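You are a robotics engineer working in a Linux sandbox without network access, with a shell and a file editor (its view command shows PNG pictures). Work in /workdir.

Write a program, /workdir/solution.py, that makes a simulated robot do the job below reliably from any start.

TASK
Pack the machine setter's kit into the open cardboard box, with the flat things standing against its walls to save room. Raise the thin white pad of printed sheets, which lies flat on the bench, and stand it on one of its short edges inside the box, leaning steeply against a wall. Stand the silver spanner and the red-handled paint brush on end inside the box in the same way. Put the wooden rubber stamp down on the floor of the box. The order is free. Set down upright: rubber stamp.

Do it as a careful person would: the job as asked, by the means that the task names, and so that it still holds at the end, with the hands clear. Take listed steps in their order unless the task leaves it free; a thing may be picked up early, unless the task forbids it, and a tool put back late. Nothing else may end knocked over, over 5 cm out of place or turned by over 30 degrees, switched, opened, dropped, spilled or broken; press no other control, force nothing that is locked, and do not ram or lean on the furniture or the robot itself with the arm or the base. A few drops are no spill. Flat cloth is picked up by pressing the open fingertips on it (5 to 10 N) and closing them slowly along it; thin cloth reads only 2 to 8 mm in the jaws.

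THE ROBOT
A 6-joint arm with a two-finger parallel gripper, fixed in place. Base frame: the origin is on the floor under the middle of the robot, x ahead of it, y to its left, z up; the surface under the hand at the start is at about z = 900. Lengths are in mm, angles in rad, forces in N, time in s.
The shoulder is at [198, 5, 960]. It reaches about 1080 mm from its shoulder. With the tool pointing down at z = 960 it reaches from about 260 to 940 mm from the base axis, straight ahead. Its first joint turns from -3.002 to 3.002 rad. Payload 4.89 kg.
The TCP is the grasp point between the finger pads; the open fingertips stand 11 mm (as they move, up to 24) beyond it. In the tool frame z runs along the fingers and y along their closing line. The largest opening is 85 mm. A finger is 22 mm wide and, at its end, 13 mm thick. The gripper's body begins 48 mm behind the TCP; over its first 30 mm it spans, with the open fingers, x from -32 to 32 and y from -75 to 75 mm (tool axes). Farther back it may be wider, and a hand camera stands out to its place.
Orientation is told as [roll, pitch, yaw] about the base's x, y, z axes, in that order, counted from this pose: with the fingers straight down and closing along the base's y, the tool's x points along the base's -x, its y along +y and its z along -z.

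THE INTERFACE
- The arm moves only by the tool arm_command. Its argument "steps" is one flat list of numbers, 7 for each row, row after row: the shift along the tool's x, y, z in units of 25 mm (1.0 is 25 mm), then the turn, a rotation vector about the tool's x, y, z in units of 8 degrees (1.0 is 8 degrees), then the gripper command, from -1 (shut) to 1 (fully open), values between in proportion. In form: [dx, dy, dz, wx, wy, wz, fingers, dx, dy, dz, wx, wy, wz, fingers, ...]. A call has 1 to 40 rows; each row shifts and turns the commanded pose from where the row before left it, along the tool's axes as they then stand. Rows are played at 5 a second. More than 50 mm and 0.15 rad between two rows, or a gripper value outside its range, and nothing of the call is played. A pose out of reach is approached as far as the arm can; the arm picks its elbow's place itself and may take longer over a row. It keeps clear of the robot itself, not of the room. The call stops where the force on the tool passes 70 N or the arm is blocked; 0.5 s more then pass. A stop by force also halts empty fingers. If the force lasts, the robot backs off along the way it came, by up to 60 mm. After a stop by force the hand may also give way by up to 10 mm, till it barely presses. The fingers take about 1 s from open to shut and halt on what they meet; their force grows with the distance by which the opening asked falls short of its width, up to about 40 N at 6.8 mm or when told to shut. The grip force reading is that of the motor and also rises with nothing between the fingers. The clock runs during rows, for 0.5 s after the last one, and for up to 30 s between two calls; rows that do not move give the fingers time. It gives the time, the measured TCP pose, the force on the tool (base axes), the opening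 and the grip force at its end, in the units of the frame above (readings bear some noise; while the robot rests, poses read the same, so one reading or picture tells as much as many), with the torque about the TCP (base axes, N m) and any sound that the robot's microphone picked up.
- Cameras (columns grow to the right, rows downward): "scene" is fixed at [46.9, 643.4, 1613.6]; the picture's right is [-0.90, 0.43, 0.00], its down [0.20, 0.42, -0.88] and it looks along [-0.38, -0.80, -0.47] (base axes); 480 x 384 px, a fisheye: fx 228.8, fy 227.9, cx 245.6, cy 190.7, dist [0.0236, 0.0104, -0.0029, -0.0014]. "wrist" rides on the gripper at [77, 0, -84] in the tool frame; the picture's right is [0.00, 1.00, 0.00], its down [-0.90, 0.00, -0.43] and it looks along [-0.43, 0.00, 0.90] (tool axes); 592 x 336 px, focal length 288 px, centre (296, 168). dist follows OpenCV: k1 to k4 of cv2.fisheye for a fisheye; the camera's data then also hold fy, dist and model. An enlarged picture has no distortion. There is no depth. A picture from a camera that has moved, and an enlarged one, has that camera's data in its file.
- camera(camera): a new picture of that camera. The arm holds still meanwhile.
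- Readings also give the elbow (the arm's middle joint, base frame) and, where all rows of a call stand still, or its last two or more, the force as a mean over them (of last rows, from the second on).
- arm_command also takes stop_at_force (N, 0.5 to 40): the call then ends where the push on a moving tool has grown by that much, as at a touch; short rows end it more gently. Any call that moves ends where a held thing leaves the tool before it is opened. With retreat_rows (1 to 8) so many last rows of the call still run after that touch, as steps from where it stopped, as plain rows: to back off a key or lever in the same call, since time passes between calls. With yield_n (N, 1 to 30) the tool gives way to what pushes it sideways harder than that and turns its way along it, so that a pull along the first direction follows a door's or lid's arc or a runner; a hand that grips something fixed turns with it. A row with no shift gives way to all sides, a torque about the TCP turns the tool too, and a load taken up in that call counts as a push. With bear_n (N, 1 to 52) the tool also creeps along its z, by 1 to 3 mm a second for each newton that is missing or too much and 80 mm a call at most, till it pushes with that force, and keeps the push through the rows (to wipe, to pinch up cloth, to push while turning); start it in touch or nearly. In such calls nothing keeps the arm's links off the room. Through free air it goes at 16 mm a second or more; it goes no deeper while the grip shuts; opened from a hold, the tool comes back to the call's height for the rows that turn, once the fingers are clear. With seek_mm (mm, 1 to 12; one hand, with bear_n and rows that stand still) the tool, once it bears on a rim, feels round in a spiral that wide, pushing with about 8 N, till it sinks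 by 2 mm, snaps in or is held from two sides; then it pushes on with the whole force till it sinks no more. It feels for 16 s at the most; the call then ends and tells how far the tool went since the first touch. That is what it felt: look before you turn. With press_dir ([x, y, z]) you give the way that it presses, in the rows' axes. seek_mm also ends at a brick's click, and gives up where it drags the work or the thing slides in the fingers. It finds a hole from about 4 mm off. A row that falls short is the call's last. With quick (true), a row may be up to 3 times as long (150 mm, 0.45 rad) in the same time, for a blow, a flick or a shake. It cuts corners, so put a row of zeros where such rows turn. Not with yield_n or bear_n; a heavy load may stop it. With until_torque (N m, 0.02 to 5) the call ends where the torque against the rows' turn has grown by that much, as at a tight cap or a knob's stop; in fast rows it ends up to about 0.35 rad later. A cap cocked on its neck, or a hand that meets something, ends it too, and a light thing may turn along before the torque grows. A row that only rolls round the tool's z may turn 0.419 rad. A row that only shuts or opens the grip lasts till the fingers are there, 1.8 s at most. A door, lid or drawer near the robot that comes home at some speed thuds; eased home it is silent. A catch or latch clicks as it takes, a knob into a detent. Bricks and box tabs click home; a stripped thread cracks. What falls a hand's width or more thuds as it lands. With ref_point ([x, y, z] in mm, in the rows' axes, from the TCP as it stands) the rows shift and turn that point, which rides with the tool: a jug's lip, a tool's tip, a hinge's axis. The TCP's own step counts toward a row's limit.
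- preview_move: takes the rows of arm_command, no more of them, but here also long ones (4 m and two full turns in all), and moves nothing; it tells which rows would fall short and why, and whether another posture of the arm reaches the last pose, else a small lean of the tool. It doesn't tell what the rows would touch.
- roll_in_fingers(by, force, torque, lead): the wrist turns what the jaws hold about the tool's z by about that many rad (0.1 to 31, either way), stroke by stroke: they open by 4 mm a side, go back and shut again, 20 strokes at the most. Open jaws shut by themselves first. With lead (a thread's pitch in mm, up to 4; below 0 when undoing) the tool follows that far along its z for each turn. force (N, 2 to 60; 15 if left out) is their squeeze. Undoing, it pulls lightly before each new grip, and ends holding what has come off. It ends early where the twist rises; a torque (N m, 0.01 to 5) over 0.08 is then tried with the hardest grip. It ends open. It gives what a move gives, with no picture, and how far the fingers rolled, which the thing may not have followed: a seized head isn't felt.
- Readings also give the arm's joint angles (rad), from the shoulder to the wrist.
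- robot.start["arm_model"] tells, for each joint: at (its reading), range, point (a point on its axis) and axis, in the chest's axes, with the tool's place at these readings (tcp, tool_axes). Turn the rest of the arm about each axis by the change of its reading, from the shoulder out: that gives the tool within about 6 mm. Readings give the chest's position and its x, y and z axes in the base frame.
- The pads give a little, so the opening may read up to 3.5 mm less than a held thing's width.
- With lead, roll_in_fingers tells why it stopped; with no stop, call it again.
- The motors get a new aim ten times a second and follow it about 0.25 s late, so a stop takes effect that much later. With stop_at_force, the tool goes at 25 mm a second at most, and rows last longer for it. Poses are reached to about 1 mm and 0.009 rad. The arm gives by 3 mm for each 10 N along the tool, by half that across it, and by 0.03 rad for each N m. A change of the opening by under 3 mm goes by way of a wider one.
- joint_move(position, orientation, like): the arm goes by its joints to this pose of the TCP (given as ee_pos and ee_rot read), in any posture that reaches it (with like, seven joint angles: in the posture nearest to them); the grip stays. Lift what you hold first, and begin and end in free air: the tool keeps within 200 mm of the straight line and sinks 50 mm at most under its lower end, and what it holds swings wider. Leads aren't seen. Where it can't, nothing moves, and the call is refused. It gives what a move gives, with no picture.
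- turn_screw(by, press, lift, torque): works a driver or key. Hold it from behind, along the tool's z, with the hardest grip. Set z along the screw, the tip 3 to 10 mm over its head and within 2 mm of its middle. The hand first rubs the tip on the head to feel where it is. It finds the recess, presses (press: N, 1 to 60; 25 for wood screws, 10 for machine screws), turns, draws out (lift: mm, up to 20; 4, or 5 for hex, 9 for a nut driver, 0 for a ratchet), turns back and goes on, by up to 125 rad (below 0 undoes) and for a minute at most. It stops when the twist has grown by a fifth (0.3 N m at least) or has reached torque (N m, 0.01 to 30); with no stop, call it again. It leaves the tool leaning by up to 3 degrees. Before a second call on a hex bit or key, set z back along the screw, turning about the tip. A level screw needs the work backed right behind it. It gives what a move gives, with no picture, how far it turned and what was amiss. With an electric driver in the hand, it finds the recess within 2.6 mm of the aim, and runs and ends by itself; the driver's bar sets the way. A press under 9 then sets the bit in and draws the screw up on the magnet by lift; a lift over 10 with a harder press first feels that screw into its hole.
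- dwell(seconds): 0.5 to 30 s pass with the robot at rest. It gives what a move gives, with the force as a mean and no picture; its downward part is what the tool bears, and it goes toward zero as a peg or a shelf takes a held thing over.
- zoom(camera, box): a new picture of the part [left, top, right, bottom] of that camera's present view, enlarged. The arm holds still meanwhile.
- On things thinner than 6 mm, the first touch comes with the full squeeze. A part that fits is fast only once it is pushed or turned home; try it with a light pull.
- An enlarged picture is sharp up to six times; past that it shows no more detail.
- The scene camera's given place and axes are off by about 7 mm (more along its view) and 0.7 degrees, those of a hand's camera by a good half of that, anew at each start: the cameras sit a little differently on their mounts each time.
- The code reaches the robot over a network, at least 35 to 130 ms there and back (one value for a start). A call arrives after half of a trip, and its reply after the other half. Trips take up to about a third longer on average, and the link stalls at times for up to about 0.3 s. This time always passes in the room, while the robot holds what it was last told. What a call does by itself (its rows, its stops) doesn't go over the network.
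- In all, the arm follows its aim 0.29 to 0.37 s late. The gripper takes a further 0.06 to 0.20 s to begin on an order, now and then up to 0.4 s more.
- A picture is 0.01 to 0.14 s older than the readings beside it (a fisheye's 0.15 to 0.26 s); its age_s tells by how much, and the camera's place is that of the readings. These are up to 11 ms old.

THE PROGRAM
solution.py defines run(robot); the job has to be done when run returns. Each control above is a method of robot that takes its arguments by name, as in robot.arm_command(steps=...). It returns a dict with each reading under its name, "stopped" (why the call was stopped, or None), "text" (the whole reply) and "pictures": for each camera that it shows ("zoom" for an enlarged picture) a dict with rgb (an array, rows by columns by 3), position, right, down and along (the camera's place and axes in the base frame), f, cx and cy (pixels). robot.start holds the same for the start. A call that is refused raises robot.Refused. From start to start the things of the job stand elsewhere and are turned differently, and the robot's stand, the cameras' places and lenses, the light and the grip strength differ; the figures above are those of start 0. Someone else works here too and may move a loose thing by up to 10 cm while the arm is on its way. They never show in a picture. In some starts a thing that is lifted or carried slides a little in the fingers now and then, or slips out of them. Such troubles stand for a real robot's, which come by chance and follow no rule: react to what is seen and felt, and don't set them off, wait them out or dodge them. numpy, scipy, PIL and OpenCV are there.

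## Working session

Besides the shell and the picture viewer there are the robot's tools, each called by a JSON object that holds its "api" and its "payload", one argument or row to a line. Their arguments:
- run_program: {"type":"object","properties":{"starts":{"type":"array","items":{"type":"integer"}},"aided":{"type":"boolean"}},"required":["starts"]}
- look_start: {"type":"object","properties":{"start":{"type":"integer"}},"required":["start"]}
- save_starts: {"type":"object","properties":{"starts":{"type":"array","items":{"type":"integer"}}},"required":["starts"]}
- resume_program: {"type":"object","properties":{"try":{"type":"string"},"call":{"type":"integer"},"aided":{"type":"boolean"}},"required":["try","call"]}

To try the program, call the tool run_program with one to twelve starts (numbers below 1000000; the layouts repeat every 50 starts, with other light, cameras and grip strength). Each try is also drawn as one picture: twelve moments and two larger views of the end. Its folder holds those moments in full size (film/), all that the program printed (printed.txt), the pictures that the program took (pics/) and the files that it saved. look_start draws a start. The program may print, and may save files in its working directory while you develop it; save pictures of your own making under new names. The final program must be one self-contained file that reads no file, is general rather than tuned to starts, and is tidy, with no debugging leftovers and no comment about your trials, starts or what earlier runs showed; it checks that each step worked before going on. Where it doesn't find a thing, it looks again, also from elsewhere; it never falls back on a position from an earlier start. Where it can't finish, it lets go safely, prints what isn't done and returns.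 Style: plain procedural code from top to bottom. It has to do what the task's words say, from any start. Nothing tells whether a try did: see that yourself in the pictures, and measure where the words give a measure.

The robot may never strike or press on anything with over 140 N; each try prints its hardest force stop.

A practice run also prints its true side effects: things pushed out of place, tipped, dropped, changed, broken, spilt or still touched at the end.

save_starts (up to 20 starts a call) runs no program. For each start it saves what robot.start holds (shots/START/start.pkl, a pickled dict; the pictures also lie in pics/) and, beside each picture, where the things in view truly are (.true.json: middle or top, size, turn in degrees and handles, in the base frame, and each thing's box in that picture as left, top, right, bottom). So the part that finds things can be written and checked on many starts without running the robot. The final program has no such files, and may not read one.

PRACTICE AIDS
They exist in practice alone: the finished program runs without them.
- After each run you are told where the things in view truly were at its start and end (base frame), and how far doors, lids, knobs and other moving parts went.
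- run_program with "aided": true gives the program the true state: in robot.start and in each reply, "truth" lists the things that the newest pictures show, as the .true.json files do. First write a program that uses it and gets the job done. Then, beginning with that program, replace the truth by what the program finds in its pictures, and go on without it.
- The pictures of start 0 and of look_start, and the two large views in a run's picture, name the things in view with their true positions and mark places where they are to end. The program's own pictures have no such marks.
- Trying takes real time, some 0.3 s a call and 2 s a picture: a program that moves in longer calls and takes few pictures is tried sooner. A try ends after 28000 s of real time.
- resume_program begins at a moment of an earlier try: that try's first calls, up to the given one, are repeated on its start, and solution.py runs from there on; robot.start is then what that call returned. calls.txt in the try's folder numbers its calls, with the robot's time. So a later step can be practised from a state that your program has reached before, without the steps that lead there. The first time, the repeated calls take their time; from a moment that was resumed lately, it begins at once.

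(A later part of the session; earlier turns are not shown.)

{"api": "run_program", "payload": {
  "starts": [111,123,134,135,137,138,139,140,141,142,143,144],
  "aided": true
}}

```text
start 111: the program ran to its end; ended at 375 s after 122 calls; force stops 0; side effects: none; picture: runs/033_start111/film.png
truly, at the start (base frame, mm): pad of moulding recipe sheets middle [563.0, -213.0, 903.0], turned -97.0 degrees; open cardboard box middle [491.0, -516.0, 1000.0], turned 49.0 degrees; spanner middle [861.0, 45.0, 904.0], turned -32.0 degrees; paint brush middle [842.0, -98.0, 908.0], turned -55.0 degrees; rubber stamp middle [161.0, -753.0, 939.0], turned 166.0 degrees
truly, at the end (base frame, mm): pad of moulding recipe sheets middle [563.0, -433.0, 978.0], turned -131.0 degrees; open cardboard box middle [492.0, -513.0, 1000.0], turned 49.0 degrees; spanner middle [424.0, -594.0, 991.0], turned 46.0 degrees; paint brush middle [544.0, -556.0, 1013.0], turned 138.0 degrees; rubber stamp middle [488.0, -508.0, 945.0], turned 45.0 degrees; cup lid middle [398.0, -759.0, 1004.0], turned -130.0 degrees
truly, parts that move: tester ram slides from 0 (shut) to 58 (open) mm: 0 at the start, 0 to 0 on the way, 0 at the end; green test key slides from 0 (shut) to 3 (open) mm: -0 at the start, -0 to -0 on the way, -0 at the end; black forward key slides from 0 (shut) to 3 (open) mm: -0 at the start, -0 to -0 on the way, -0 at the end; blue find part key slides from 0 (shut) to 3 (open) mm: -0 at the start, -0 to -0 on the way, -0 at the end; green belt on key slides from 0 (shut) to 3 (open) mm: -0 at the start, -0 to -0 on the way, -0 at the end; red belt off key slides from 0 (shut) to 3 (open) mm: -0 at the start, -0 to -0 on the way, -0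 at the end; feed handwheel turns from 0 (shut) to 360 (open) degrees: -0 at the start, -0 to -0 on the way, -0 at the end; red emergency stop button slides from 0 (shut) to 6 (open) mm: 0 at the start, 0 to 0 on the way, 0 at the end
4 packed

start 123: the program ran to its end; ended at 408 s after 137 calls; force stops 0; side effects: none; picture: runs/033_start123/film.png
truly, at the start (base frame, mm): pad of moulding recipe sheets middle [426.0, 265.0, 903.0], turned 98.0 degrees; open cardboard box middle [508.0, -14.0, 1000.0], turned -21.0 degrees; spanner middle [400.0, 902.0, 904.0], turned 112.0 degrees; paint brush middle [560.0, 394.0, 908.0], turned 83.0 degrees; rubber stamp middle [420.0, -569.0, 939.0], turned -138.0 degrees
truly, at the end (base frame, mm): pad of moulding recipe sheets middle [404.0, 26.0, 978.0], turned 159.0 degrees; open cardboard box middle [506.0, -14.0, 1000.0], turned -21.0 degrees; spanner middle [533.0, 60.0, 991.0], turned -109.0 degrees; paint brush middle [597.0, -48.0, 1013.0], turned 159.0 degrees; rubber stamp middle [501.0, -10.0, 945.0], turned -23.0 degrees; plastic cup middle [647.0, 220.0, 953.0], turned -105.0 degrees; cup lid middle [622.0, -255.0, 1004.0], turned -85.0 degrees
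truly, parts that move: yellow reset key slides from 0 (shut) to 3 (open) mm: -0 at the start, -0 to -0 on the way, -0 at the end; blue find part key slides from 0 (shut) to 3 (open) mm: -0 at the start, -0 to -0 on the way, -0 at the end; tester ram slides from 0 (shut) to 58 (open) mm: 0 at the start, 0 to 0 on the way, 0 at the end; kitchen scale tare button slides from 0 (shut) to 2 (open) mm: -0 at the start, -0 to -0 on the way, -0 at the end; green test key slides from 0 (shut) to 3 (open) mm: -0 at the start, -0 to -0 on the way, -0 at the end; blue air valve turns from 0 (shut) to 90 (open) degrees: 0 at the start, 0 to 0 on the way, 0 at the end; feed handwheel turns from 0 (shut) to 360 (open) degrees: -0 at the start, -0 to -0 on the way, -0 at the end; green belt on key slides from 0 (shut) to 3 (open) mm: -0 at the start, -0 to -0 on the way, -0 at the end
4 packed

start 134: the program ran to its end; ended at 2211 s after 722 calls; force stops 0; side effects: stamp tipped; picture: runs/033_start134/film.png
truly, at the start (base frame, mm): pad of moulding recipe sheets middle [603.0, -35.0, 903.0], turned 159.0 degrees; open cardboard box middle [348.0, -402.0, 1000.0], turned 129.0 degrees; spanner middle [839.0, 45.0, 904.0], turned 35.0 degrees; paint brush middle [805.0, -104.0, 908.0], turned 47.0 degrees; carton top [347.0, -405.0, 906.0], turned 129.0 degrees; cup lid middle [236.0, -667.0, 1004.0], turned -130.0 degrees; plastic cup middle [236.0, -667.0, 953.0], turned -130.0 degrees; plastic cup middle [165.0, -730.0, 953.0], turned -110.0 degrees
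truly, at the end (base frame, mm): pad of moulding recipe sheets middle [419.0, -484.0, 978.0], turned -53.0 degrees; open cardboard box middle [353.0, -398.0, 1000.0], turned 127.0 degrees; spanner middle [311.0, -319.0, 910.0], turned -124.0 degrees; paint brush middle [295.0, -445.0, 1014.0], turned 39.0 degrees; rubber stamp middle [12.0, -727.0, 916.0], turned 4.0 degrees; carton top [352.0, -401.0, 906.0], turned 127.0 degrees; cup lid middle [236.0, -667.0, 1004.0], turned -130.0 degrees; plastic cup middle [589.0, -348.0, 953.0], turned -150.0 degrees; plastic cup middle [236.0, -667.0, 953.0], turned -130.0 degrees; blue find part key middle [599.0, -620.0, 952.0], slid to -0.0 (shut 0.0, open 3.0); yellow reset key middle [564.0, -655.0, 952.0], slid to -0.0 (shut 0.0, open 3.0); black forward key middle [634.0, -585.0, 952.0], slid to -0.0 (shut 0.0, open 3.0)
truly, parts that move: tester ram slides from 0 (shut) to 58 (open) mm: 0 at the start, 0 to 0 on the way, 0 at the end; kitchen scale tare button slides from 0 (shut) to 2 (open) mm: -0 at the start, -0 to -0 on the way, -0 at the end; blue air valve turns from 0 (shut) to 90 (open) degrees: 0 at the start, 0 to 0 on the way, 0 at the end; green test key slides from 0 (shut) to 3 (open) mm: -0 at the start, -0 to -0 on the way, -0 at the end; yellow reset key slides from 0 (shut) to 3 (open) mm: -0 at the start, -0 to -0 on the way, -0 at the end; green belt on key slides from 0 (shut) to 3 (open) mm: -0 at the start, -0 to -0 on the way, -0 at the end; red belt off key slides from 0 (shut) to 3 (open) mm: -0 at the start, -0 to -0 on the way, -0 at the end; feed handwheel turns from 0 (shut) to 360 (open) degrees: -0 at the start, -0 to -0 on the way, -0 at the end
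Not done: the stamp is not packed (the stamp was not found).
 141.0 setback stamp the stamp slipped out of the fingers call48
 208.7 setback stamp the stamp was not found call86
 291.3 setback brush the brush slipped out of the fingers call110
 314.4 setback brush the brush slipped out of the fingers call121
 634.4 setback stamp the stamp was not found call240
 876.3 setback spanner the hand has no room to take the spanner call330
 907.7 setback spanner the hand has no room to take the spanner call340
 938.3 setback spanner the hand has no room to take the spanner call351
3 packed

start 135: the program ran to its end; ended at 850 s after 311 calls; force stops 0; side effects: spanner is still touched; picture: runs/033_start135/film.png
truly, at the start (base frame, mm): pad of moulding recipe sheets middle [462.0, 258.0, 903.0], turned 175.0 degrees; open cardboard box middle [507.0, -177.0, 1000.0], turned -92.0 degrees; paint brush middle [569.0, 466.0, 908.0], turned 148.0 degrees; rubber stamp middle [462.0, -504.0, 939.0], turned -129.0 degrees; carton top [510.0, -175.0, 906.0], turned -92.0 degrees
truly, at the end (base frame, mm): pad of moulding recipe sheets middle [505.0, -286.0, 978.0], turned -92.0 degrees; open cardboard box middle [507.0, -180.0, 1000.0], turned -92.0 degrees; spanner middle [86.0, -49.0, 144.0], turned -106.0 degrees; paint brush middle [518.0, -79.0, 1013.0], turned -90.0 degrees; rubber stamp middle [529.0, -180.0, 945.0], turned 145.0 degrees; cup lid middle [697.0, -355.0, 1004.0], turned -85.0 degrees; plastic cup middle [697.0, -355.0, 953.0], turned -85.0 degrees; green belt on key middle [812.0, -200.0, 952.0], slid to -0.0 (shut 0.0, open 3.0); yellow reset key middle [812.0, -115.0, 952.0], slid to -0.0 (shut 0.0, open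 3.0); red belt off key middle [812.0, -250.0, 952.0], slid to -0.0 (shut 0.0, open 3.0); blue find part key middle [812.0, -65.0, 952.0], slid to -0.0 (shut 0.0, open 3.0); black forward key middle [812.0, -15.0, 952.0], slid to -0.0 (shut 0.0, open 3.0); feed handwheel middle [813.0, -395.0, 1000.0], turned to -0.0 degrees (shut 0.0, open 360.0); red emergency stop button middle [885.0, -235.0, 968.0], slid to 0.0 (shut 0.0, open 6.0); plastic cup middle [692.0, -450.0, 953.0], turned -65.0 degrees; red main switch middle [885.0, -105.0, 957.0], turned to 0.0 degrees (shut -90.0, open 0.0)
truly, parts that move: black forward key slides from 0 (shut) to 3 (open) mm: -0 at the start, -0 to -0 on the way, -0 at the end; white back key slides from 0 (shut) to 3 (open) mm: -0 at the start, -0 to -0 on the way, -0 at the end; blue find part key slides from 0 (shut) to 3 (open) mm: -0 at the start, -0 to -0 on the way, -0 at the end; tester ram slides from 0 (shut) to 58 (open) mm: 0 at the start, 0 to 0 on the way, 0 at the end; kitchen scale tare button slides from 0 (shut) to 2 (open) mm: -0 at the start, -0 to -0 on the way, -0 at the end; blue air valve turns from 0 (shut) to 90 (open) degrees: 0 at the start, 0 to 0 on the way, 0 at the end; green test key slides from 0 (shut) to 3 (open) mm: -0 at the start, -0 to -0 on the way, -0 at the end; feed handwheel turns from 0 (shut) to 360 (open) degrees: -0 at the start, -0 to -0 on the way, -0 at the end
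Not done: the spanner is not packed (the hand has no room to take the spanner).
 387.9 setback spanner the spanner slipped out of the fingers call142
 476.6 setback spanner the hand has no room to take the spanner call190
 710.0 setback spanner the hand has no room to take the spanner call266
 748.3 setback spanner the hand has no room to take the spanner call277
 778.2 setback spanner the hand has no room to take the spanner call288
 833.1 setback stamp the stamp slipped out of the fingers call300
3 packed

start 137: the program ran to its end; ended at 644 s after 238 calls; force stops 0; side effects: none; picture: runs/033_start137/film.png
truly, at the start (base frame, mm): pad of moulding recipe sheets middle [477.0, 206.0, 903.0], turned 50.0 degrees; open cardboard box middle [525.0, -99.0, 1000.0], turned 81.0 degrees; spanner middle [463.0, 616.0, 904.0], turned -38.0 degrees; paint brush middle [592.0, 461.0, 908.0], turned -24.0 degrees; rubber stamp middle [497.0, -627.0, 939.0], turned 178.0 degrees; carton top [522.0, -101.0, 906.0], turned 81.0 degrees
truly, at the end (base frame, mm): pad of moulding recipe sheets middle [513.0, -132.0, 954.0], turned 81.0 degrees; open cardboard box middle [525.0, -99.0, 1000.0], turned 81.0 degrees; spanner middle [604.0, -69.0, 991.0], turned -4.0 degrees; paint brush middle [538.0, 1.0, 1014.0], turned -97.0 degrees; rubber stamp middle [525.0, -88.0, 945.0], turned 76.0 degrees; cup lid middle [710.0, -340.0, 1004.0], turned -85.0 degrees; plastic cup middle [710.0, -340.0, 953.0], turned -85.0 degrees; plastic cup middle [735.0, 135.0, 953.0], turned -105.0 degrees; feed handwheel middle [863.0, -345.0, 1000.0], turned to -0.0 degrees (shut 0.0, open 360.0); red emergency stop button middle [935.0, -185.0,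 968.0], slid to 0.0 (shut 0.0, open 6.0); red main switch middle [935.0, -55.0, 957.0], turned to 0.0 degrees (shut -90.0, open 0.0); plastic cup middle [705.0, -435.0, 953.0], turned -65.0 degrees
truly, parts that move: tester ram slides from 0 (shut) to 58 (open) mm: 0 at the start, 0 to 0 on the way, 0 at the end; kitchen scale tare button slides from 0 (shut) to 2 (open) mm: -0 at the start, -0 to -0 on the way, -0 at the end; green test key slides from 0 (shut) to 3 (open) mm: -0 at the start, -0 to -0 on the way, -0 at the end; feed handwheel turns from 0 (shut) to 360 (open) degrees: -0 at the start, -0 to -0 on the way, -0 at the end; green belt on key slides from 0 (shut) to 3 (open) mm: -0 at the start, -0 to -0 on the way, -0 at the end; red belt off key slides from 0 (shut) to 3 (open) mm: -0 at the start, -0 to -0 on the way, -0 at the end; red main switch turns from -90 (shut) to 0 (open) degrees: 0 at the start, 0 to 0 on the way, 0 at the end; red emergency stop button slides from 0 (shut) to 6 (open) mm: 0 at the start, 0 to 0 on the way, 0 at the end
Not done: the pad is not packed (the hand has no room to take the pad).
 262.8 setback pad the pad slipped out of the fingers call91
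 339.3 setback pad the pad slipped out of the fingers call112
 376.4 setback pad the hand has no room to take the pad call132
 416.9 setback pad the hand has no room to take the pad call151
 456.8 setback pad the hand has no room to take the pad call170
 496.2 setback pad the hand has no room to take the pad call189
3 packed

start 138: the program ran to its end; ended at 597 s after 194 calls; force stops 0; side effects: none; picture: runs/033_start138/film.png
truly, at the start (base frame, mm): pad of moulding recipe sheets middle [483.0, 239.0, 903.0], turned -176.0 degrees; open cardboard box middle [566.0, -95.0, 1000.0], turned 92.0 degrees; spanner middle [504.0, 724.0, 904.0], turned 18.0 degrees; paint brush middle [580.0, 374.0, 908.0], turned 11.0 degrees
truly, at the end (base frame, mm): pad of moulding recipe sheets middle [557.0, 5.0, 978.0], turned 90.0 degrees; open cardboard box middle [561.0, -99.0, 1000.0], turned 90.0 degrees; spanner middle [559.0, -208.0, 991.0], turned 92.0 degrees; paint brush middle [490.0, -103.0, 1013.0], turned -1.0 degrees; rubber stamp middle [564.0, -99.0, 945.0], turned 94.0 degrees; cup lid middle [662.0, -355.0, 1004.0], turned -85.0 degrees
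truly, parts that move: tester ram slides from 0 (shut) to 58 (open) mm: 0 at the start, 0 to 0 on the way, 0 at the end; kitchen scale tare button slides from 0 (shut) to 2 (open) mm: -0 at the start, -0 to -0 on the way, -0 at the end; green test key slides from 0 (shut) to 3 (open) mm: -0 at the start, -0 to -0 on the way, -0 at the end; feed handwheel turns from 0 (shut) to 360 (open) degrees: -0 at the start, -0 to -0 on the way, -0 at the end; red belt off key slides from 0 (shut) to 3 (open) mm: -0 at the start, -0 to -0 on the way, -0 at the end; green belt on key slides from 0 (shut) to 3 (open) mm: -0 at the start, -0 to -0 on the way, -0 at the end; yellow reset key slides from 0 (shut) to 3 (open) mm: -0 at the start, -0 to -0 on the way, -0 at the end; red emergency stop button slides from 0 (shut) to 6 (open) mm: 0 at the start, 0 to 0 on the way, 0 at the end
 110.7 setback stamp the stamp slipped out of the fingers call43
 320.7 setback brush the brush slipped out of the fingers call103
 346.3 setback brush the brush slipped out of the fingers call115
4 packed

start 139: the program ran to its end; ended at 479 s after 158 calls; force stops 0; side effects: none; picture: runs/033_start139/film.png
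truly, at the start (base frame, mm): pad of moulding recipe sheets middle [564.0, -78.0, 903.0], turned 134.0 degrees; open cardboard box middle [375.0, -394.0, 1000.0], turned -46.0 degrees; spanner middle [766.0, 134.0, 904.0], turned -156.0 degrees; paint brush middle [746.0, -181.0, 908.0], turned 169.0 degrees; rubber stamp middle [2.0, -692.0, 939.0], turned 27.0 degrees
truly, at the end (base frame, mm): pad of moulding recipe sheets middle [450.0, -467.0, 978.0], turned -46.0 degrees; open cardboard box middle [375.0, -394.0, 1000.0], turned -46.0 degrees; spanner middle [303.0, -315.0, 991.0], turned -45.0 degrees; paint brush middle [348.0, -460.0, 1013.0], turned 43.0 degrees; rubber stamp middle [364.0, -377.0, 945.0], turned -14.0 degrees; carton top [376.0, -391.0, 906.0], turned -46.0 degrees; plastic cup middle [583.0, -342.0, 953.0], turned -150.0 degrees
truly, parts that move: tester ram slides from 0 (shut) to 58 (open) mm: 0 at the start, 0 to 0 on the way, 0 at the end; kitchen scale tare button slides from 0 (shut) to 2 (open) mm: -0 at the start, -0 to -0 on the way, -0 at the end; green test key slides from 0 (shut) to 3 (open) mm: -0 at the start, -0 to -0 on the way, -0 at the end; green belt on key slides from 0 (shut) to 3 (open) mm: -0 at the start, -0 to -0 on the way, -0 at the end; yellow reset key slides from 0 (shut) to 3 (open) mm: -0 at the start, -0 to -0 on the way, -0 at the end; red belt off key slides from 0 (shut) to 3 (open) mm: -0 at the start, -0 to -0 on the way, -0 at the end; feed handwheel turns from 0 (shut) to 360 (open) degrees: -0 at the start, -0 to -0 on the way, -0 at the end; red emergency stop button slides from 0 (shut) to 6 (open) mm: 0 at the start, 0 to 0 on the way, 0 at the end
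4 packed

start 140: the program ran to its end; ended at 423 s after 146 calls; force stops 0; side effects: none; picture: runs/033_start140/film.png
truly, at the start (base frame, mm): pad of moulding recipe sheets middle [547.0, -169.0, 903.0], turned -158.0 degrees; open cardboard box middle [388.0, -410.0, 1000.0], turned -121.0 degrees; spanner middle [811.0, 50.0, 904.0], turned -140.0 degrees; paint brush middle [745.0, -131.0, 908.0], turned 124.0 degrees; rubber stamp middle [55.0, -739.0, 939.0], turned 51.0 degrees; carton top [392.0, -410.0, 906.0], turned -121.0 degrees; cup lid middle [328.0, -759.0, 1004.0], turned -130.0 degrees
truly, at the end (base frame, mm): pad of moulding recipe sheets middle [447.0, -315.0, 978.0], turned 59.0 degrees; open cardboard box middle [390.0, -408.0, 1000.0], turned -121.0 degrees; spanner middle [331.0, -365.0, 991.0], turned -32.0 degrees; paint brush middle [341.0, -495.0, 1013.0], turned 60.0 degrees; rubber stamp middle [391.0, -409.0, 945.0], turned -118.0 degrees; plastic cup middle [681.0, -440.0, 953.0], turned -150.0 degrees; blue find part key middle [599.0, -620.0, 952.0], slid to -0.0 (shut 0.0, open 3.0); black forward key middle [634.0, -585.0, 952.0], slid to -0.0 (shut 0.0, open 3.0); yellow reset key middle [564.0, -655.0, 952.0], slid to -0.0 (shut 0.0, open 3.0); white back key middle [670.0, -549.0, 952.0], slid to -0.0 (shut 0.0, open 3.0); cup lid middle [328.0, -759.0, 1004.0], turned -130.0 degrees
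truly, parts that move: tester ram slides from 0 (shut) to 58 (open) mm: 0 at the start, 0 to 0 on the way, 0 at the end; kitchen scale tare button slides from 0 (shut) to 2 (open) mm: -0 at the start, -0 to -0 on the way, -0 at the end; blue air valve turns from 0 (shut) to 90 (open) degrees: 0 at the start, 0 to 0 on the way, 0 at the end; green test key slides from 0 (shut) to 3 (open) mm: -0 at the start, -0 to -0 on the way, -0 at the end; green belt on key slides from 0 (shut) to 3 (open) mm: -0 at the start, -0 to -0 on the way, -0 at the end; yellow reset key slides from 0 (shut) to 3 (open) mm: -0 at the start, -0 to -0 on the way, -0 at the end; red belt off key slides from 0 (shut) to 3 (open) mm: -0 at the start, -0 to -0 on the way, -0 at the end; feed handwheel turns from 0 (shut) to 360 (open) degrees: -0 at the start, -0 to -0 on the way, -0 at the end
4 packed

start 141: the program ran to its end; ended at 879 s after 294 calls; force stops 0; side effects: none; picture: runs/033_start141/film.png
truly, at the start (base frame, mm): pad of moulding recipe sheets middle [516.0, 268.0, 903.0], turned -16.0 degrees; open cardboard box middle [610.0, -147.0, 1000.0], turned -173.0 degrees; spanner middle [452.0, 775.0, 904.0], turned -42.0 degrees; paint brush middle [598.0, 441.0, 908.0], turned -21.0 degrees; rubber stamp middle [483.0, -527.0, 939.0], turned 122.0 degrees; carton top [612.0, -149.0, 906.0], turned -173.0 degrees
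truly, at the end (base frame, mm): pad of moulding recipe sheets middle [506.0, -163.0, 978.0], turned 7.0 degrees; open cardboard box middle [610.0, -151.0, 1000.0], turned -173.0 degrees; paint brush middle [712.0, -141.0, 1013.0], turned -173.0 degrees; rubber stamp middle [607.0, -150.0, 945.0], turned -155.0 degrees; cup lid middle [710.0, -399.0, 1004.0], turned -85.0 degrees; yellow reset key middle [862.0, -115.0, 952.0], slid to -0.0 (shut 0.0, open 3.0); green belt on key middle [862.0, -200.0, 952.0], slid to -0.0 (shut 0.0, open 3.0); plastic cup middle [735.0, 76.0, 953.0], turned -105.0 degrees; blue find part key middle [862.0, -65.0, 952.0], slid to -0.0 (shut 0.0, open 3.0); plastic cup middle [710.0, -399.0, 953.0], turned -85.0 degrees; red belt off key middle [862.0, -250.0, 952.0], slid to -0.0 (shut 0.0, open 3.0); black forward key middle [862.0, -15.0, 952.0], slid to -0.0 (shut 0.0, open 3.0); feed handwheel middle [863.0, -395.0, 1000.0], turned to -0.0 degrees (shut 0.0, open 360.0); white back key middle [862.0, 35.0, 952.0], slid to -0.0 (shut 0.0, open 3.0); red emergency stop button middle [935.0, -235.0, 968.0], slid to 0.0 (shut 0.0, open 6.0); red main switch middle [935.0, -105.0, 957.0], turned to 0.0 degrees (shut -90.0, open 0.0)
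truly, parts that move: tester ram slides from 0 (shut) to 58 (open) mm: 0 at the start, 0 to 0 on the way, 0 at the end; kitchen scale tare button slides from 0 (shut) to 2 (open) mm: -0 at the start, -0 to -0 on the way, -0 at the end; green test key slides from 0 (shut) to 3 (open) mm: -0 at the start, -0 to -0 on the way, -0 at the end; feed handwheel turns from 0 (shut) to 360 (open) degrees: -0 at the start, -0 to -0 on the way, -0 at the end; green belt on key slides from 0 (shut) to 3 (open) mm: -0 at the start, -0 to -0 on the way, -0 at the end; red main switch turns from -90 (shut) to 0 (open) degrees: 0 at the start, 0 to 0 on the way, 0 at the end; red emergency stop button slides from 0 (shut) to 6 (open) mm: 0 at the start, 0 to 0 on the way, 0 at the end; black mode switch turns from 0 (shut) to 60 (open) degrees: 0 at the start, 0 to 0 on the way, 0 at the end
Not done: the spanner is not packed (the hand has no room to take the spanner).
 287.8 setback pad the pad slipped out of the fingers call104
 439.6 setback spanner the spanner slipped out of the fingers call147
 479.6 setback spanner the spanner slipped out of the fingers call161
 615.5 setback spanner the hand has no room to take the spanner call203
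 718.6 setback spanner the spanner was not found call249
 756.2 setback spanner the hand has no room to take the spanner call260
 795.4 setback spanner the hand has no room to take the spanner call271
 862.3 setback stamp the stamp slipped out of the fingers call283
3 packed

start 142: the program ran to its end; ended at 518 s after 170 calls; force stops 0; side effects: none; picture: runs/033_start142/film.png
truly, at the start (base frame, mm): pad of moulding recipe sheets middle [684.0, -149.0, 903.0], turned 163.0 degrees; open cardboard box middle [447.0, -486.0, 1000.0], turned -38.0 degrees; spanner middle [952.0, 231.0, 904.0], turned -10.0 degrees; paint brush middle [865.0, 52.0, 908.0], turned 64.0 degrees; rubber stamp middle [293.0, -889.0, 939.0], turned 78.0 degrees; carton top [447.0, -482.0, 906.0], turned -38.0 degrees
truly, at the end (base frame, mm): pad of moulding recipe sheets middle [356.0, -428.0, 977.0], turned 142.0 degrees; open cardboard box middle [447.0, -486.0, 1000.0], turned -38.0 degrees; spanner middle [406.0, -546.0, 991.0], turned 59.0 degrees; paint brush middle [464.0, -409.0, 1013.0], turned -127.0 degrees; rubber stamp middle [463.0, -497.0, 945.0], turned 144.0 degrees; carton top [447.0, -482.0, 906.0], turned -38.0 degrees; blue find part key middle [634.0, -585.0, 952.0], slid to -0.0 (shut 0.0, open 3.0); yellow reset key middle [599.0, -620.0, 952.0], slid to -0.0 (shut 0.0, open 3.0); black forward key middle [670.0, -549.0, 952.0], slid to -0.0 (shut 0.0, open 3.0); cup lid middle [347.0, -708.0, 1004.0], turned -130.0 degrees; plastic cup middle [701.0, -389.0, 953.0], turned -150.0 degrees; white back key middle [705.0, -514.0, 952.0], slid to -0.0 (shut 0.0, open 3.0); green belt on key middle [539.0, -680.0,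 952.0], slid to -0.0 (shut 0.0, open 3.0)
truly, parts that move: tester ram slides from 0 (shut) to 58 (open) mm: 0 at the start, 0 to 0 on the way, 0 at the end; kitchen scale tare button slides from 0 (shut) to 2 (open) mm: -0 at the start, -0 to -0 on the way, -0 at the end; green test key slides from 0 (shut) to 3 (open) mm: -0 at the start, -0 to -0 on the way, -0 at the end; blue air valve turns from 0 (shut) to 90 (open) degrees: 0 at the start, 0 to 0 on the way, 0 at the end; feed handwheel turns from 0 (shut) to 360 (open) degrees: -0 at the start, -0 to -0 on the way, -0 at the end; red belt off key slides from 0 (shut) to 3 (open) mm: -0 at the start, -0 to -0 on the way, -0 at the end; green belt on key slides from 0 (shut) to 3 (open) mm: -0 at the start, -0 to -0 on the way, -0 at the end; yellow reset key slides from 0 (shut) to 3 (open) mm: -0 at the start, -0 to -0 on the way, -0 at the end
4 packed

start 143: the program ran to its end; ended at 432 s after 140 calls; force stops 0; side effects: none; picture: runs/033_start143/film.png
truly, at the start (base frame, mm): pad of moulding recipe sheets middle [520.0, -361.0, 903.0], turned 155.0 degrees; open cardboard box middle [402.0, -608.0, 1000.0], turned 135.0 degrees; spanner middle [715.0, -2.0, 904.0], turned -101.0 degrees; paint brush middle [791.0, -213.0, 908.0], turned 45.0 degrees; rubber stamp middle [112.0, -731.0, 939.0], turned -173.0 degrees; carton top [402.0, -611.0, 906.0], turned 135.0 degrees; cup lid middle [312.0, -814.0, 1004.0], turned -130.0 degrees
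truly, at the end (base frame, mm): pad of moulding recipe sheets middle [329.0, -535.0, 977.0], turned 135.0 degrees; open cardboard box middle [402.0, -607.0, 1000.0], turned 135.0 degrees; spanner middle [353.0, -667.0, 991.0], turned 45.0 degrees; paint brush middle [472.0, -682.0, 1013.0], turned 137.0 degrees; rubber stamp middle [404.0, -612.0, 945.0], turned -44.0 degrees; cup lid middle [312.0, -814.0, 1004.0], turned -130.0 degrees; plastic cup middle [312.0, -814.0, 953.0], turned -130.0 degrees; green belt on key middle [503.0, -786.0, 952.0], slid to -0.0 (shut 0.0, open 3.0); yellow reset key middle [564.0, -726.0, 952.0], slid to -0.0 (shut 0.0, open 3.0)
truly, parts that move: tester ram slides from 0 (shut) to 58 (open) mm: 0 at the start, 0 to 0 on the way, 0 at the end; kitchen scale tare button slides from 0 (shut) to 2 (open) mm: -0 at the start, -0 to -0 on the way, -0 at the end; green test key slides from 0 (shut) to 3 (open) mm: -0 at the start, -0 to -0 on the way, -0 at the end; feed handwheel turns from 0 (shut) to 360 (open) degrees: -0 at the start, -0 to -0 on the way, -0 at the end; red belt off key slides from 0 (shut) to 3 (open) mm: -0 at the start, -0 to -0 on the way, -0 at the end; green belt on key slides from 0 (shut) to 3 (open) mm: -0 at the start, -0 to -0 on the way, -0 at the end; yellow reset key slides from 0 (shut) to 3 (open) mm: -0 at the start, -0 to -0 on the way, -0 at the end; red emergency stop button slides from 0 (shut) to 6 (open) mm: 0 at the start, 0 to 0 on the way, 0 at the end
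4 packed

start 144: the program ran to its end; ended at 391 s after 128 calls; force stops 0; side effects: none; picture: runs/033_start144/film.png
truly, at the start (base frame, mm): pad of moulding recipe sheets middle [578.0, -164.0, 903.0], turned 70.0 degrees; open cardboard box middle [437.0, -487.0, 1000.0], turned 129.0 degrees; spanner middle [841.0, 124.0, 904.0], turned 48.0 degrees; paint brush middle [872.0, -90.0, 908.0], turned 67.0 degrees; rubber stamp middle [26.0, -785.0, 939.0], turned -156.0 degrees; carton top [436.0, -491.0, 906.0], turned 129.0 degrees
truly, at the end (base frame, mm): pad of moulding recipe sheets middle [369.0, -405.0, 978.0], turned 129.0 degrees; open cardboard box middle [436.0, -486.0, 1000.0], turned 129.0 degrees; spanner middle [378.0, -538.0, 991.0], turned 40.0 degrees; paint brush middle [497.0, -566.0, 1013.0], turned 130.0 degrees; rubber stamp middle [437.0, -491.0, 945.0], turned 127.0 degrees; cup lid middle [357.0, -717.0, 1004.0], turned -130.0 degrees; plastic cup middle [357.0, -717.0, 953.0], turned -130.0 degrees; green belt on key middle [539.0, -680.0, 952.0], slid to -0.0 (shut 0.0, open 3.0); red belt off key middle [504.0, -715.0, 952.0], slid to -0.0 (shut 0.0, open 3.0); yellow reset key middle [599.0, -620.0, 952.0], slid to -0.0 (shut 0.0, open 3.0); feed handwheel middle [402.0, -818.0, 1000.0], turned to -0.0 degrees (shut 0.0, open 360.0); blue find part key middle [634.0, -585.0, 952.0], slid to -0.0 (shut 0.0, open 3.0)
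truly, parts that move: tester ram slides from 0 (shut) to 58 (open) mm: 0 at the start, 0 to 0 on the way, 0 at the end; kitchen scale tare button slides from 0 (shut) to 2 (open) mm: -0 at the start, -0 to -0 on the way, -0 at the end; green test key slides from 0 (shut) to 3 (open) mm: -0 at the start, -0 to -0 on the way, -0 at the end; blue air valve turns from 0 (shut) to 90 (open) degrees: 0 at the start, 0 to 0 on the way, 0 at the end; feed handwheel turns from 0 (shut) to 360 (open) degrees: -0 at the start, -0 to -0 on the way, -0 at the end; red belt off key slides from 0 (shut) to 3 (open) mm: -0 at the start, -0 to -0 on the way, -0 at the end; green belt on key slides from 0 (shut) to 3 (open) mm: -0 at the start, -0 to -0 on the way, -0 at the end; yellow reset key slides from 0 (shut) to 3 (open) mm: -0 at the start, -0 to -0 on the way, -0 at the end
4 packed
```

```bash
cd /workdir/src; python st.py 033 2>&1 | head -120; cat lg.sh
```

```text
033_start111 374.9 st:ta br:ta pa:sl pa:pi sp:ta  pad: 105 906 1051 spanner: 75 905 1076 brush: 75 904 1122 stamp: 0 906 984
     33.6 spot box 0.46 [489.5 -512.8 1100.0 y-131.1] err [ 3.3 -0.5] -0.1 tilt None pic13
033_start123 407.5 st:ta br:sh br:ta pa:sl pa:pi sp:ta  pad: 106 906 1050 spanner: 76 905 1077 brush: 75 904 1122 stamp: 0 906 984
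033_start134 2210.5 st:sh st:ta br:sh br:ta br:ta br:ta pa:sl pa:pi sp:ta st:dr sp:No sp:No sp:No st:dr st:sh st:dr st:dr st:dr st:dr st:dr st:dr st:dr st:dr st:dr st:dr st:dr st:dr st:dr st:dr st:dr st:dr sp:dr sp:dr  pad: 107 906 1049 spanner: 179 904 915 brush: 77 905 1123 stamp: 89 899 932
     123.7 spot stamp 0.74 [38.7 -785.4 939.0 y18.3] err [14.4 -0.1] -0.7 tilt 0 pic14
     141.0 call48 STOP the held thing left the tool rows 5 p [25.1, -788.1, 1030.3] w 0.0 held stamp since 3.8
     141.0 call48 SLIP stamp [-0.9 -0.3  4.5] -> [ -7.7  61.8 114.4] w 0.0 tilt 89 since 3.8 z 1030.3
     141.0 setback stamp the stamp slipped out of the fingers call48
     145.4 spot stamp 0.62 [12.3 -716.7 939.0 y93.5] err [ 1.1 10.3] 89.5 tilt 89 pic16
     208.7 setback stamp the stamp was not found call86
     291.3 call110 STOP the held thing left the tool rows 4 p [545.4, -174.5, 940.7] w 0.0 held brush since 2.4
     291.3 setback brush the brush slipped out of the fingers call110
     314.4 call121 STOP the held thing left the tool rows 4 p [545.1, -170.4, 940.6] w 0.0 held brush since 2.1
     314.4 setback brush the brush slipped out of the fingers call121
     352.8 call135 SLIP brush [48.6  1.  67. ] -> [44.9  1.  69.8] w 30.9 tilt 79 since 17.1 z 1320.0
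     450.6 call166 SLIP pad [ 0.8 -0.  74.5] -> [ 2.4  0.2 78.6] w 6.2 tilt 98 since 19.3 z 1277.9
     519.2 call186 SLIP spanner [23.2  0.5 55.5] -> [20.9 -0.  58.2] w 12.8 tilt 80 since 18.2 z 1278.1
     519.2 grip 0.72 [ 4.3  0.7 -0.7  0.8] 11.04 pic53 inhand [20.9 -0.  58.2] model [23.6 -0.2 55. ] tilt 80 model 76
     563.6 spot stamp 0.61 [13.2 -717.7 939.0 y94.0] err [1.8 9.2] 90.0 tilt 89 pic58
     634.4 setback stamp the stamp was not found call240
     756.5 touch -2.08
     760.1 call283 STOP the arm was blocked (forearm on something outside); the commanded pose is now the measured  [] rows 30 p [387.0, -455.7, 1004.9] w 0.3 held None since 
     772.4 inbox spanner 0.23 [283.6 -308.8 986.7 y-53.3] err [ 29.3 -25.4] 61.7 tilt 76 my 66 dz 8 pic95
     876.3 setback spanner the hand has no room to take the spanner call330
     907.7 setback spanner the hand has no room to take the spanner call340
     938.3 setback spanner the hand has no room to take the spanner call351
     973.0 touch 41.15
     1098.2 shut 5.70 32.00
     1148.9 touch -5.33
     1203.5 touch 18.48
     1260.1 touch -5.36
     1317.5 touch -5.15
     1375.2 touch -3.78
     1436.0 touch -3.33
     1497.7 touch 19.00
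     1565.1 touch -3.49
     1629.7 touch -6.23
     1687.4 touch -2.38
     1741.5 touch -8.04
     1801.4 touch -5.73
     1860.2 touch -6.98
     1922.9 touch -3.74
     1980.0 touch -6.25
     2037.7 touch 19.35
     2125.2 touch 30.66
     2184.6 touch -2.65
033_start135 849.7 st:ta br:sh br:ta pa:sl pa:pi sp:sh sp:ta sp:No sp:No st:un sp:sh sp:No sp:No sp:No st:ta  pad: 106 906 1050 brush: 75 904 1122 stamp: 0 906 984 spanner: 179 138 149
     189.3 call76 SLIP brush [47.3 -1.3 66.7] -> [42.8 -2.3 71.1] w 31.0 tilt 81 since 15.1 z 1319.9
     189.3 grip 0.86 [ 5.1  1.   0.5 -0.3] 14.96 pic23 inhand [42.8 -2.3 71.1] model [46.6  0.5 65.2] tilt 81 model 76
     282.7 call107 SLIP pad [-0.5 -0.4 75.4] -> [-0.1 -0.4 85.1] w 5.8 tilt 98 since 21.1 z 1276.2
     294.2 floor True 11.83
     374.2 grip 0.88 [ 5.   0.7  0.1 -0.4] 12.74 pic35 inhand [19.3 -0.8 59. ] model [23.2  1.2 56. ] tilt 5 model 1
     387.9 call142 STOP the held thing left the tool rows 40 p [458.8, 106.6, 1265.2] w 0.0 held spanner since 16.8
     387.9 call142 SLIP spanner [19.3 -0.8 59. ] -> [-195.6  510.  1059.2] w 0.0 tilt 179 since 16.8 z 1265.2
     387.9 setback spanner the spanner slipped out of the fingers call142
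     392.8 spot spanner 0.51 [322.7 54.7 904.5 y-91.9] err [-165.2  199.9] 14.1 tilt 179 pic36
     456.7 spot spanner 0.40 [730.8 590.8 904.5 y-178.1] err [-792.7  443.4] -72.1 tilt 179 pic57
     476.6 spot spanner 0.41 [732.8 589.9 904.5 y-178.5] err [-792.4  445.6] -72.5 tilt 179 pic58
     476.6 setback spanner the hand has no room to take the spanner call190
     614.0 shut 0.10 12.60
     691.5 spot spanner 0.37 [726.9 590.7 904.5 y-178.0] err [-791.6  439.7] -72.0 tilt 179 pic84
     710.0 spot spanner 0.48 [929.6 545.6 904.5 y177.3] err [-804.2  647.1] -76.7 tilt 179 pic85
     710.0 setback spanner the hand has no room to take the spanner call266
     748.3 setback spanner the hand has no room to take the spanner call277
     778.2 setback spanner the hand has no room to take the spanner call288
     833.1 call300 STOP the held thing left the tool rows 40 p [511.5, -177.0, 1085.1] w 0.0 held stamp since 23.4
     833.1 call300 SLIP stamp [ 2.   0.2 19.4] -> [  2.  -16.9 140.2] w 0.0 tilt 0 since 23.4 z 1085.1
     833.1 setback stamp the stamp slipped out of the fingers call300
033_start137 644.1 st:ta br:ta pa:sl pa:pi pa:sl pa:pi pa:No pa:No pa:No pa:No sp:sh sp:ta  pad: 142 906 1003 spanner: 75 906 1076 brush: 77 905 1123 stamp: 0 906 984
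     262.8 call91 STOP the held thing left the tool rows 31 p [491.3, 239.5, 1274.5] w 0.1 held pad since 18.0
     262.8 call91 SLIP pad [ 1.6 -0.9 76.6] -> [-231.3  -66.2  299.5] w 0.1 tilt 180 since 18.0 z 1274.5
     262.8 setback pad the pad slipped out of the fingers call91
     339.3 call112 SLIP pad [-0.3 -0.7 72.7] -> [ -5.5  27.1 298.2] w 0.0 tilt 94 since 22.1 z 1279.1
     339.3 setback pad the pad slipped out of the fingers call112
     344.6 inbox stamp 0.10 [513.2 -98.2 945.0 y80.6] err [-12.7   9. ] 4.6 tilt 0 my 0 dz -0 pic33
     376.4 setback pad the hand has no room to take the pad call132
     386.7 inbox stamp 0.09 [526.6 -83.8 945.0 y76.2] err [ 4.5 -0.6] 0.2 tilt 0 my 2 dz 0 pic42
     416.9 setback pad the hand has no room to take the pad call151
     428.0 inbox stamp 0.12 [526.7 -86.2 945.0 y76.5] err [ 2.2 -1.3] 0.5 tilt 0 my 1 dz 0 pic51
     456.8 setback pad the hand has no room to take the pad call170
     466.1 inbox stamp 0.12 [525.2 -85.3 945.0 y76.2] err [2.7 0.5] 0.2 tilt 0 my 1 dz 0 pic60
     496.2 setback pad the hand has no room to take the pad call189
     606.2 call217 SLIP spanner [ 9.5  1.5 41.2] -> [ 5.9  1.  41.2] w 14.5 tilt 79 since 17.0 z 1258.9
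     606.2 grip 0.69 [-3.1 -0.3  5.3 -0. ] 10.93 pic72 inhand [ 5.9  1.  41.2] model [11.6  0.3 42.9] tilt 79 model 76
     634.9 inbox stamp 0.12 [523.7 -87.8 945.0 y74.7] err [-0.2  1.3] -1.3 tilt 0 my 2 dz 0 pic76
033_start138 596.5 st:ta st:sh st:sh st:ta br:ta br:ta br:ta pa:sl pa:pi sp:ta  pad: 107 906 1049 spanner: 76 905 1077 brush: 75 904 1121 stamp: 0 906 984
     107.8 call42 SLIP stamp [ 1.  -0.3 20.8] -> [ 1.2 -2.2 18.5] w 30.7 tilt 18 since 16.3 z 1189.3
     110.7 call43 STOP the held thing left the tool rows 7 p [565.7, -97.5, 1191.2] w 0.0 held stamp since 19.2
     110.7 call43 SLIP stamp [ 1.2 -2.2 18.5] -> [ 64.5  37.  263. ] w 0.0 tilt 108 since 19.2 z 1191.2
     110.7 setback stamp the stamp slipped out of the fingers call43
     320.7 call103 STOP the held thing left the tool rows 4 p [501.9, 360.9, 940.7] w 0.1 held brush since 2.3
     320.7 setback brush the brush slipped out of the fingers call103
     346.3 call115 STOP the held thing left the tool rows 5 p [499.0, 363.5, 993.0] w 0.0 held brush since 3.9
     346.3 call115 SLIP brush [48.3 -0.5 66.3] -> [  1.5  -4.8 115.8] w 0.0 tilt 0 since 3.9 z 993.0
     346.3 setback brush the brush slipped out of the fingers call115
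     387.8 call129 SLIP brush [46.3 -0.1 64.5] -> [37.   1.5 68.1] w 29.6 tilt 45 since 19.9 z 1247.1
     392.1 call130 SLIP brush [37.   1.5 68.1] -> [31.9  0.8 67.2] w 28.8 tilt 85 since 24.2 z 1318.5
     392.1 grip 0.77 [10.  -0.3 -9.3 -0.4] 31.40 pic33 inhand [31.9 -0.2 67.2] model [46.2  0.2 64.4] tilt 85 model 76
033_start139 478.6 st:ta br:sh br:ta pa:sl pa:pi sp:sh sp:sh sp:ta  pad: 107 906 1049 spanner: 76 906 1076 brush: 74 904 1121 stamp: 0 906 984
     202.5 grip 0.77 [2.1 1.  3.9 2.1] 10.08 pic19 inhand [47.5 -0.7 66.5] model [46.7  0.4 64.4] tilt 77 model 76
     345.7 touch 5.91
     350.3 shut 0.00 12.60
033_start140 422.7 st:ta br:sh br:ta pa:sl pa:sl pa:pi sp:sh sp:ta  pad: 106 906 1050 spanner: 76 905 1076 brush: 76 905 1122 stamp: 0 906 984
     280.7 rim [68.4 37.1]
033_start141 878.5 st:ta br:ta pa:sl pa:sl pa:pi pa:sl pa:pi sp:sh sp:ta sp:No st:un sp:sh sp:No sp:No sp:No st:ta  pad: 106 906 1050 spanner: 179 898 909 brush: 76 905 1122 stamp: 0 906 984
     40.0 spot box 0.51 [611.0 -147.0 1100.0 y7.0] err [ 0.8 -2.1] -0.0 tilt None pic15
     167.8 call61 SLIP brush [46.4  0.5 65.3] -> [38.9  0.5 71.7] w 30.4 tilt 83 since 19.6 z 1315.2
     167.8 grip 0.82 [ 7.6 -0.2 -0.5 -0.9] 21.66 pic22 inhand [38.9  0.5 71.7] model [44.9  1.1 63.8] tilt 83 model 76
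     287.8 call104 STOP the held thing left the tool rows 40 p [508.0, 243.6, 1034.2] w 0.0 held pad since 22.0
     287.8 call104 SLIP pad [-0.4  0.2 76.1] -> [ 26.8 -96.9  94.4] w 0.0 tilt 0 since 22.0 z 1034.2
     287.8 setback pad the pad slipped out of the fingers call104
     434.6 call146 SLIP spanner [ 4.  -0.9 21. ] -> [ 6.2 -0.5 23.5] w 13.4 tilt 1 since 3.2 z 992.5
     439.6 call147 STOP the held thing left the tool rows 8 p [527.2, 656.5, 1030.2] w 0.2 held spanner since 8.2
     439.6 call147 SLIP spanner [ 6.2 -0.5 23.5] -> [-16.3 -12.2 126.2] w 0.2 tilt 1 since 8.2 z 1030.2
     439.6 setback spanner the spanner slipped out of the fingers call147
     479.6 call161 STOP the held thing left the tool rows 40 p [605.7, -99.1, 1262.6] w 0.0 held spanner since 18.7
     479.6 call161 SLIP spanner [22.9 -0.  56.2] -> [221.5  60.2 299.5] w 0.0 tilt 179 since 18.7 z 1262.6
     479.6 setback spanner the spanner slipped out of the fingers call161
     591.4 shut 0.20 12.60
     615.5 setback spanner the hand has no room to take the spanner call203
# lg.sh run from to
awk -v a=$2 -v b=$3 '$1>=a && $1<=b' /workdir/runs/*$1/log.txt | grep -v -E "OTHER|spot box|held None| rim | inbox [a-z]+ (0\.[4-9]|1\.)| held [a-z]+$" | sed -E 's/(pic[0-9]+ ){3}//; s/stopped in row [0-9]+: //; s/; the commanded pose is now the measured one//; s/ +/ /g; s/\.[0-9]+ /  /;s/  / /' | cut -c1-${4:-130}
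```

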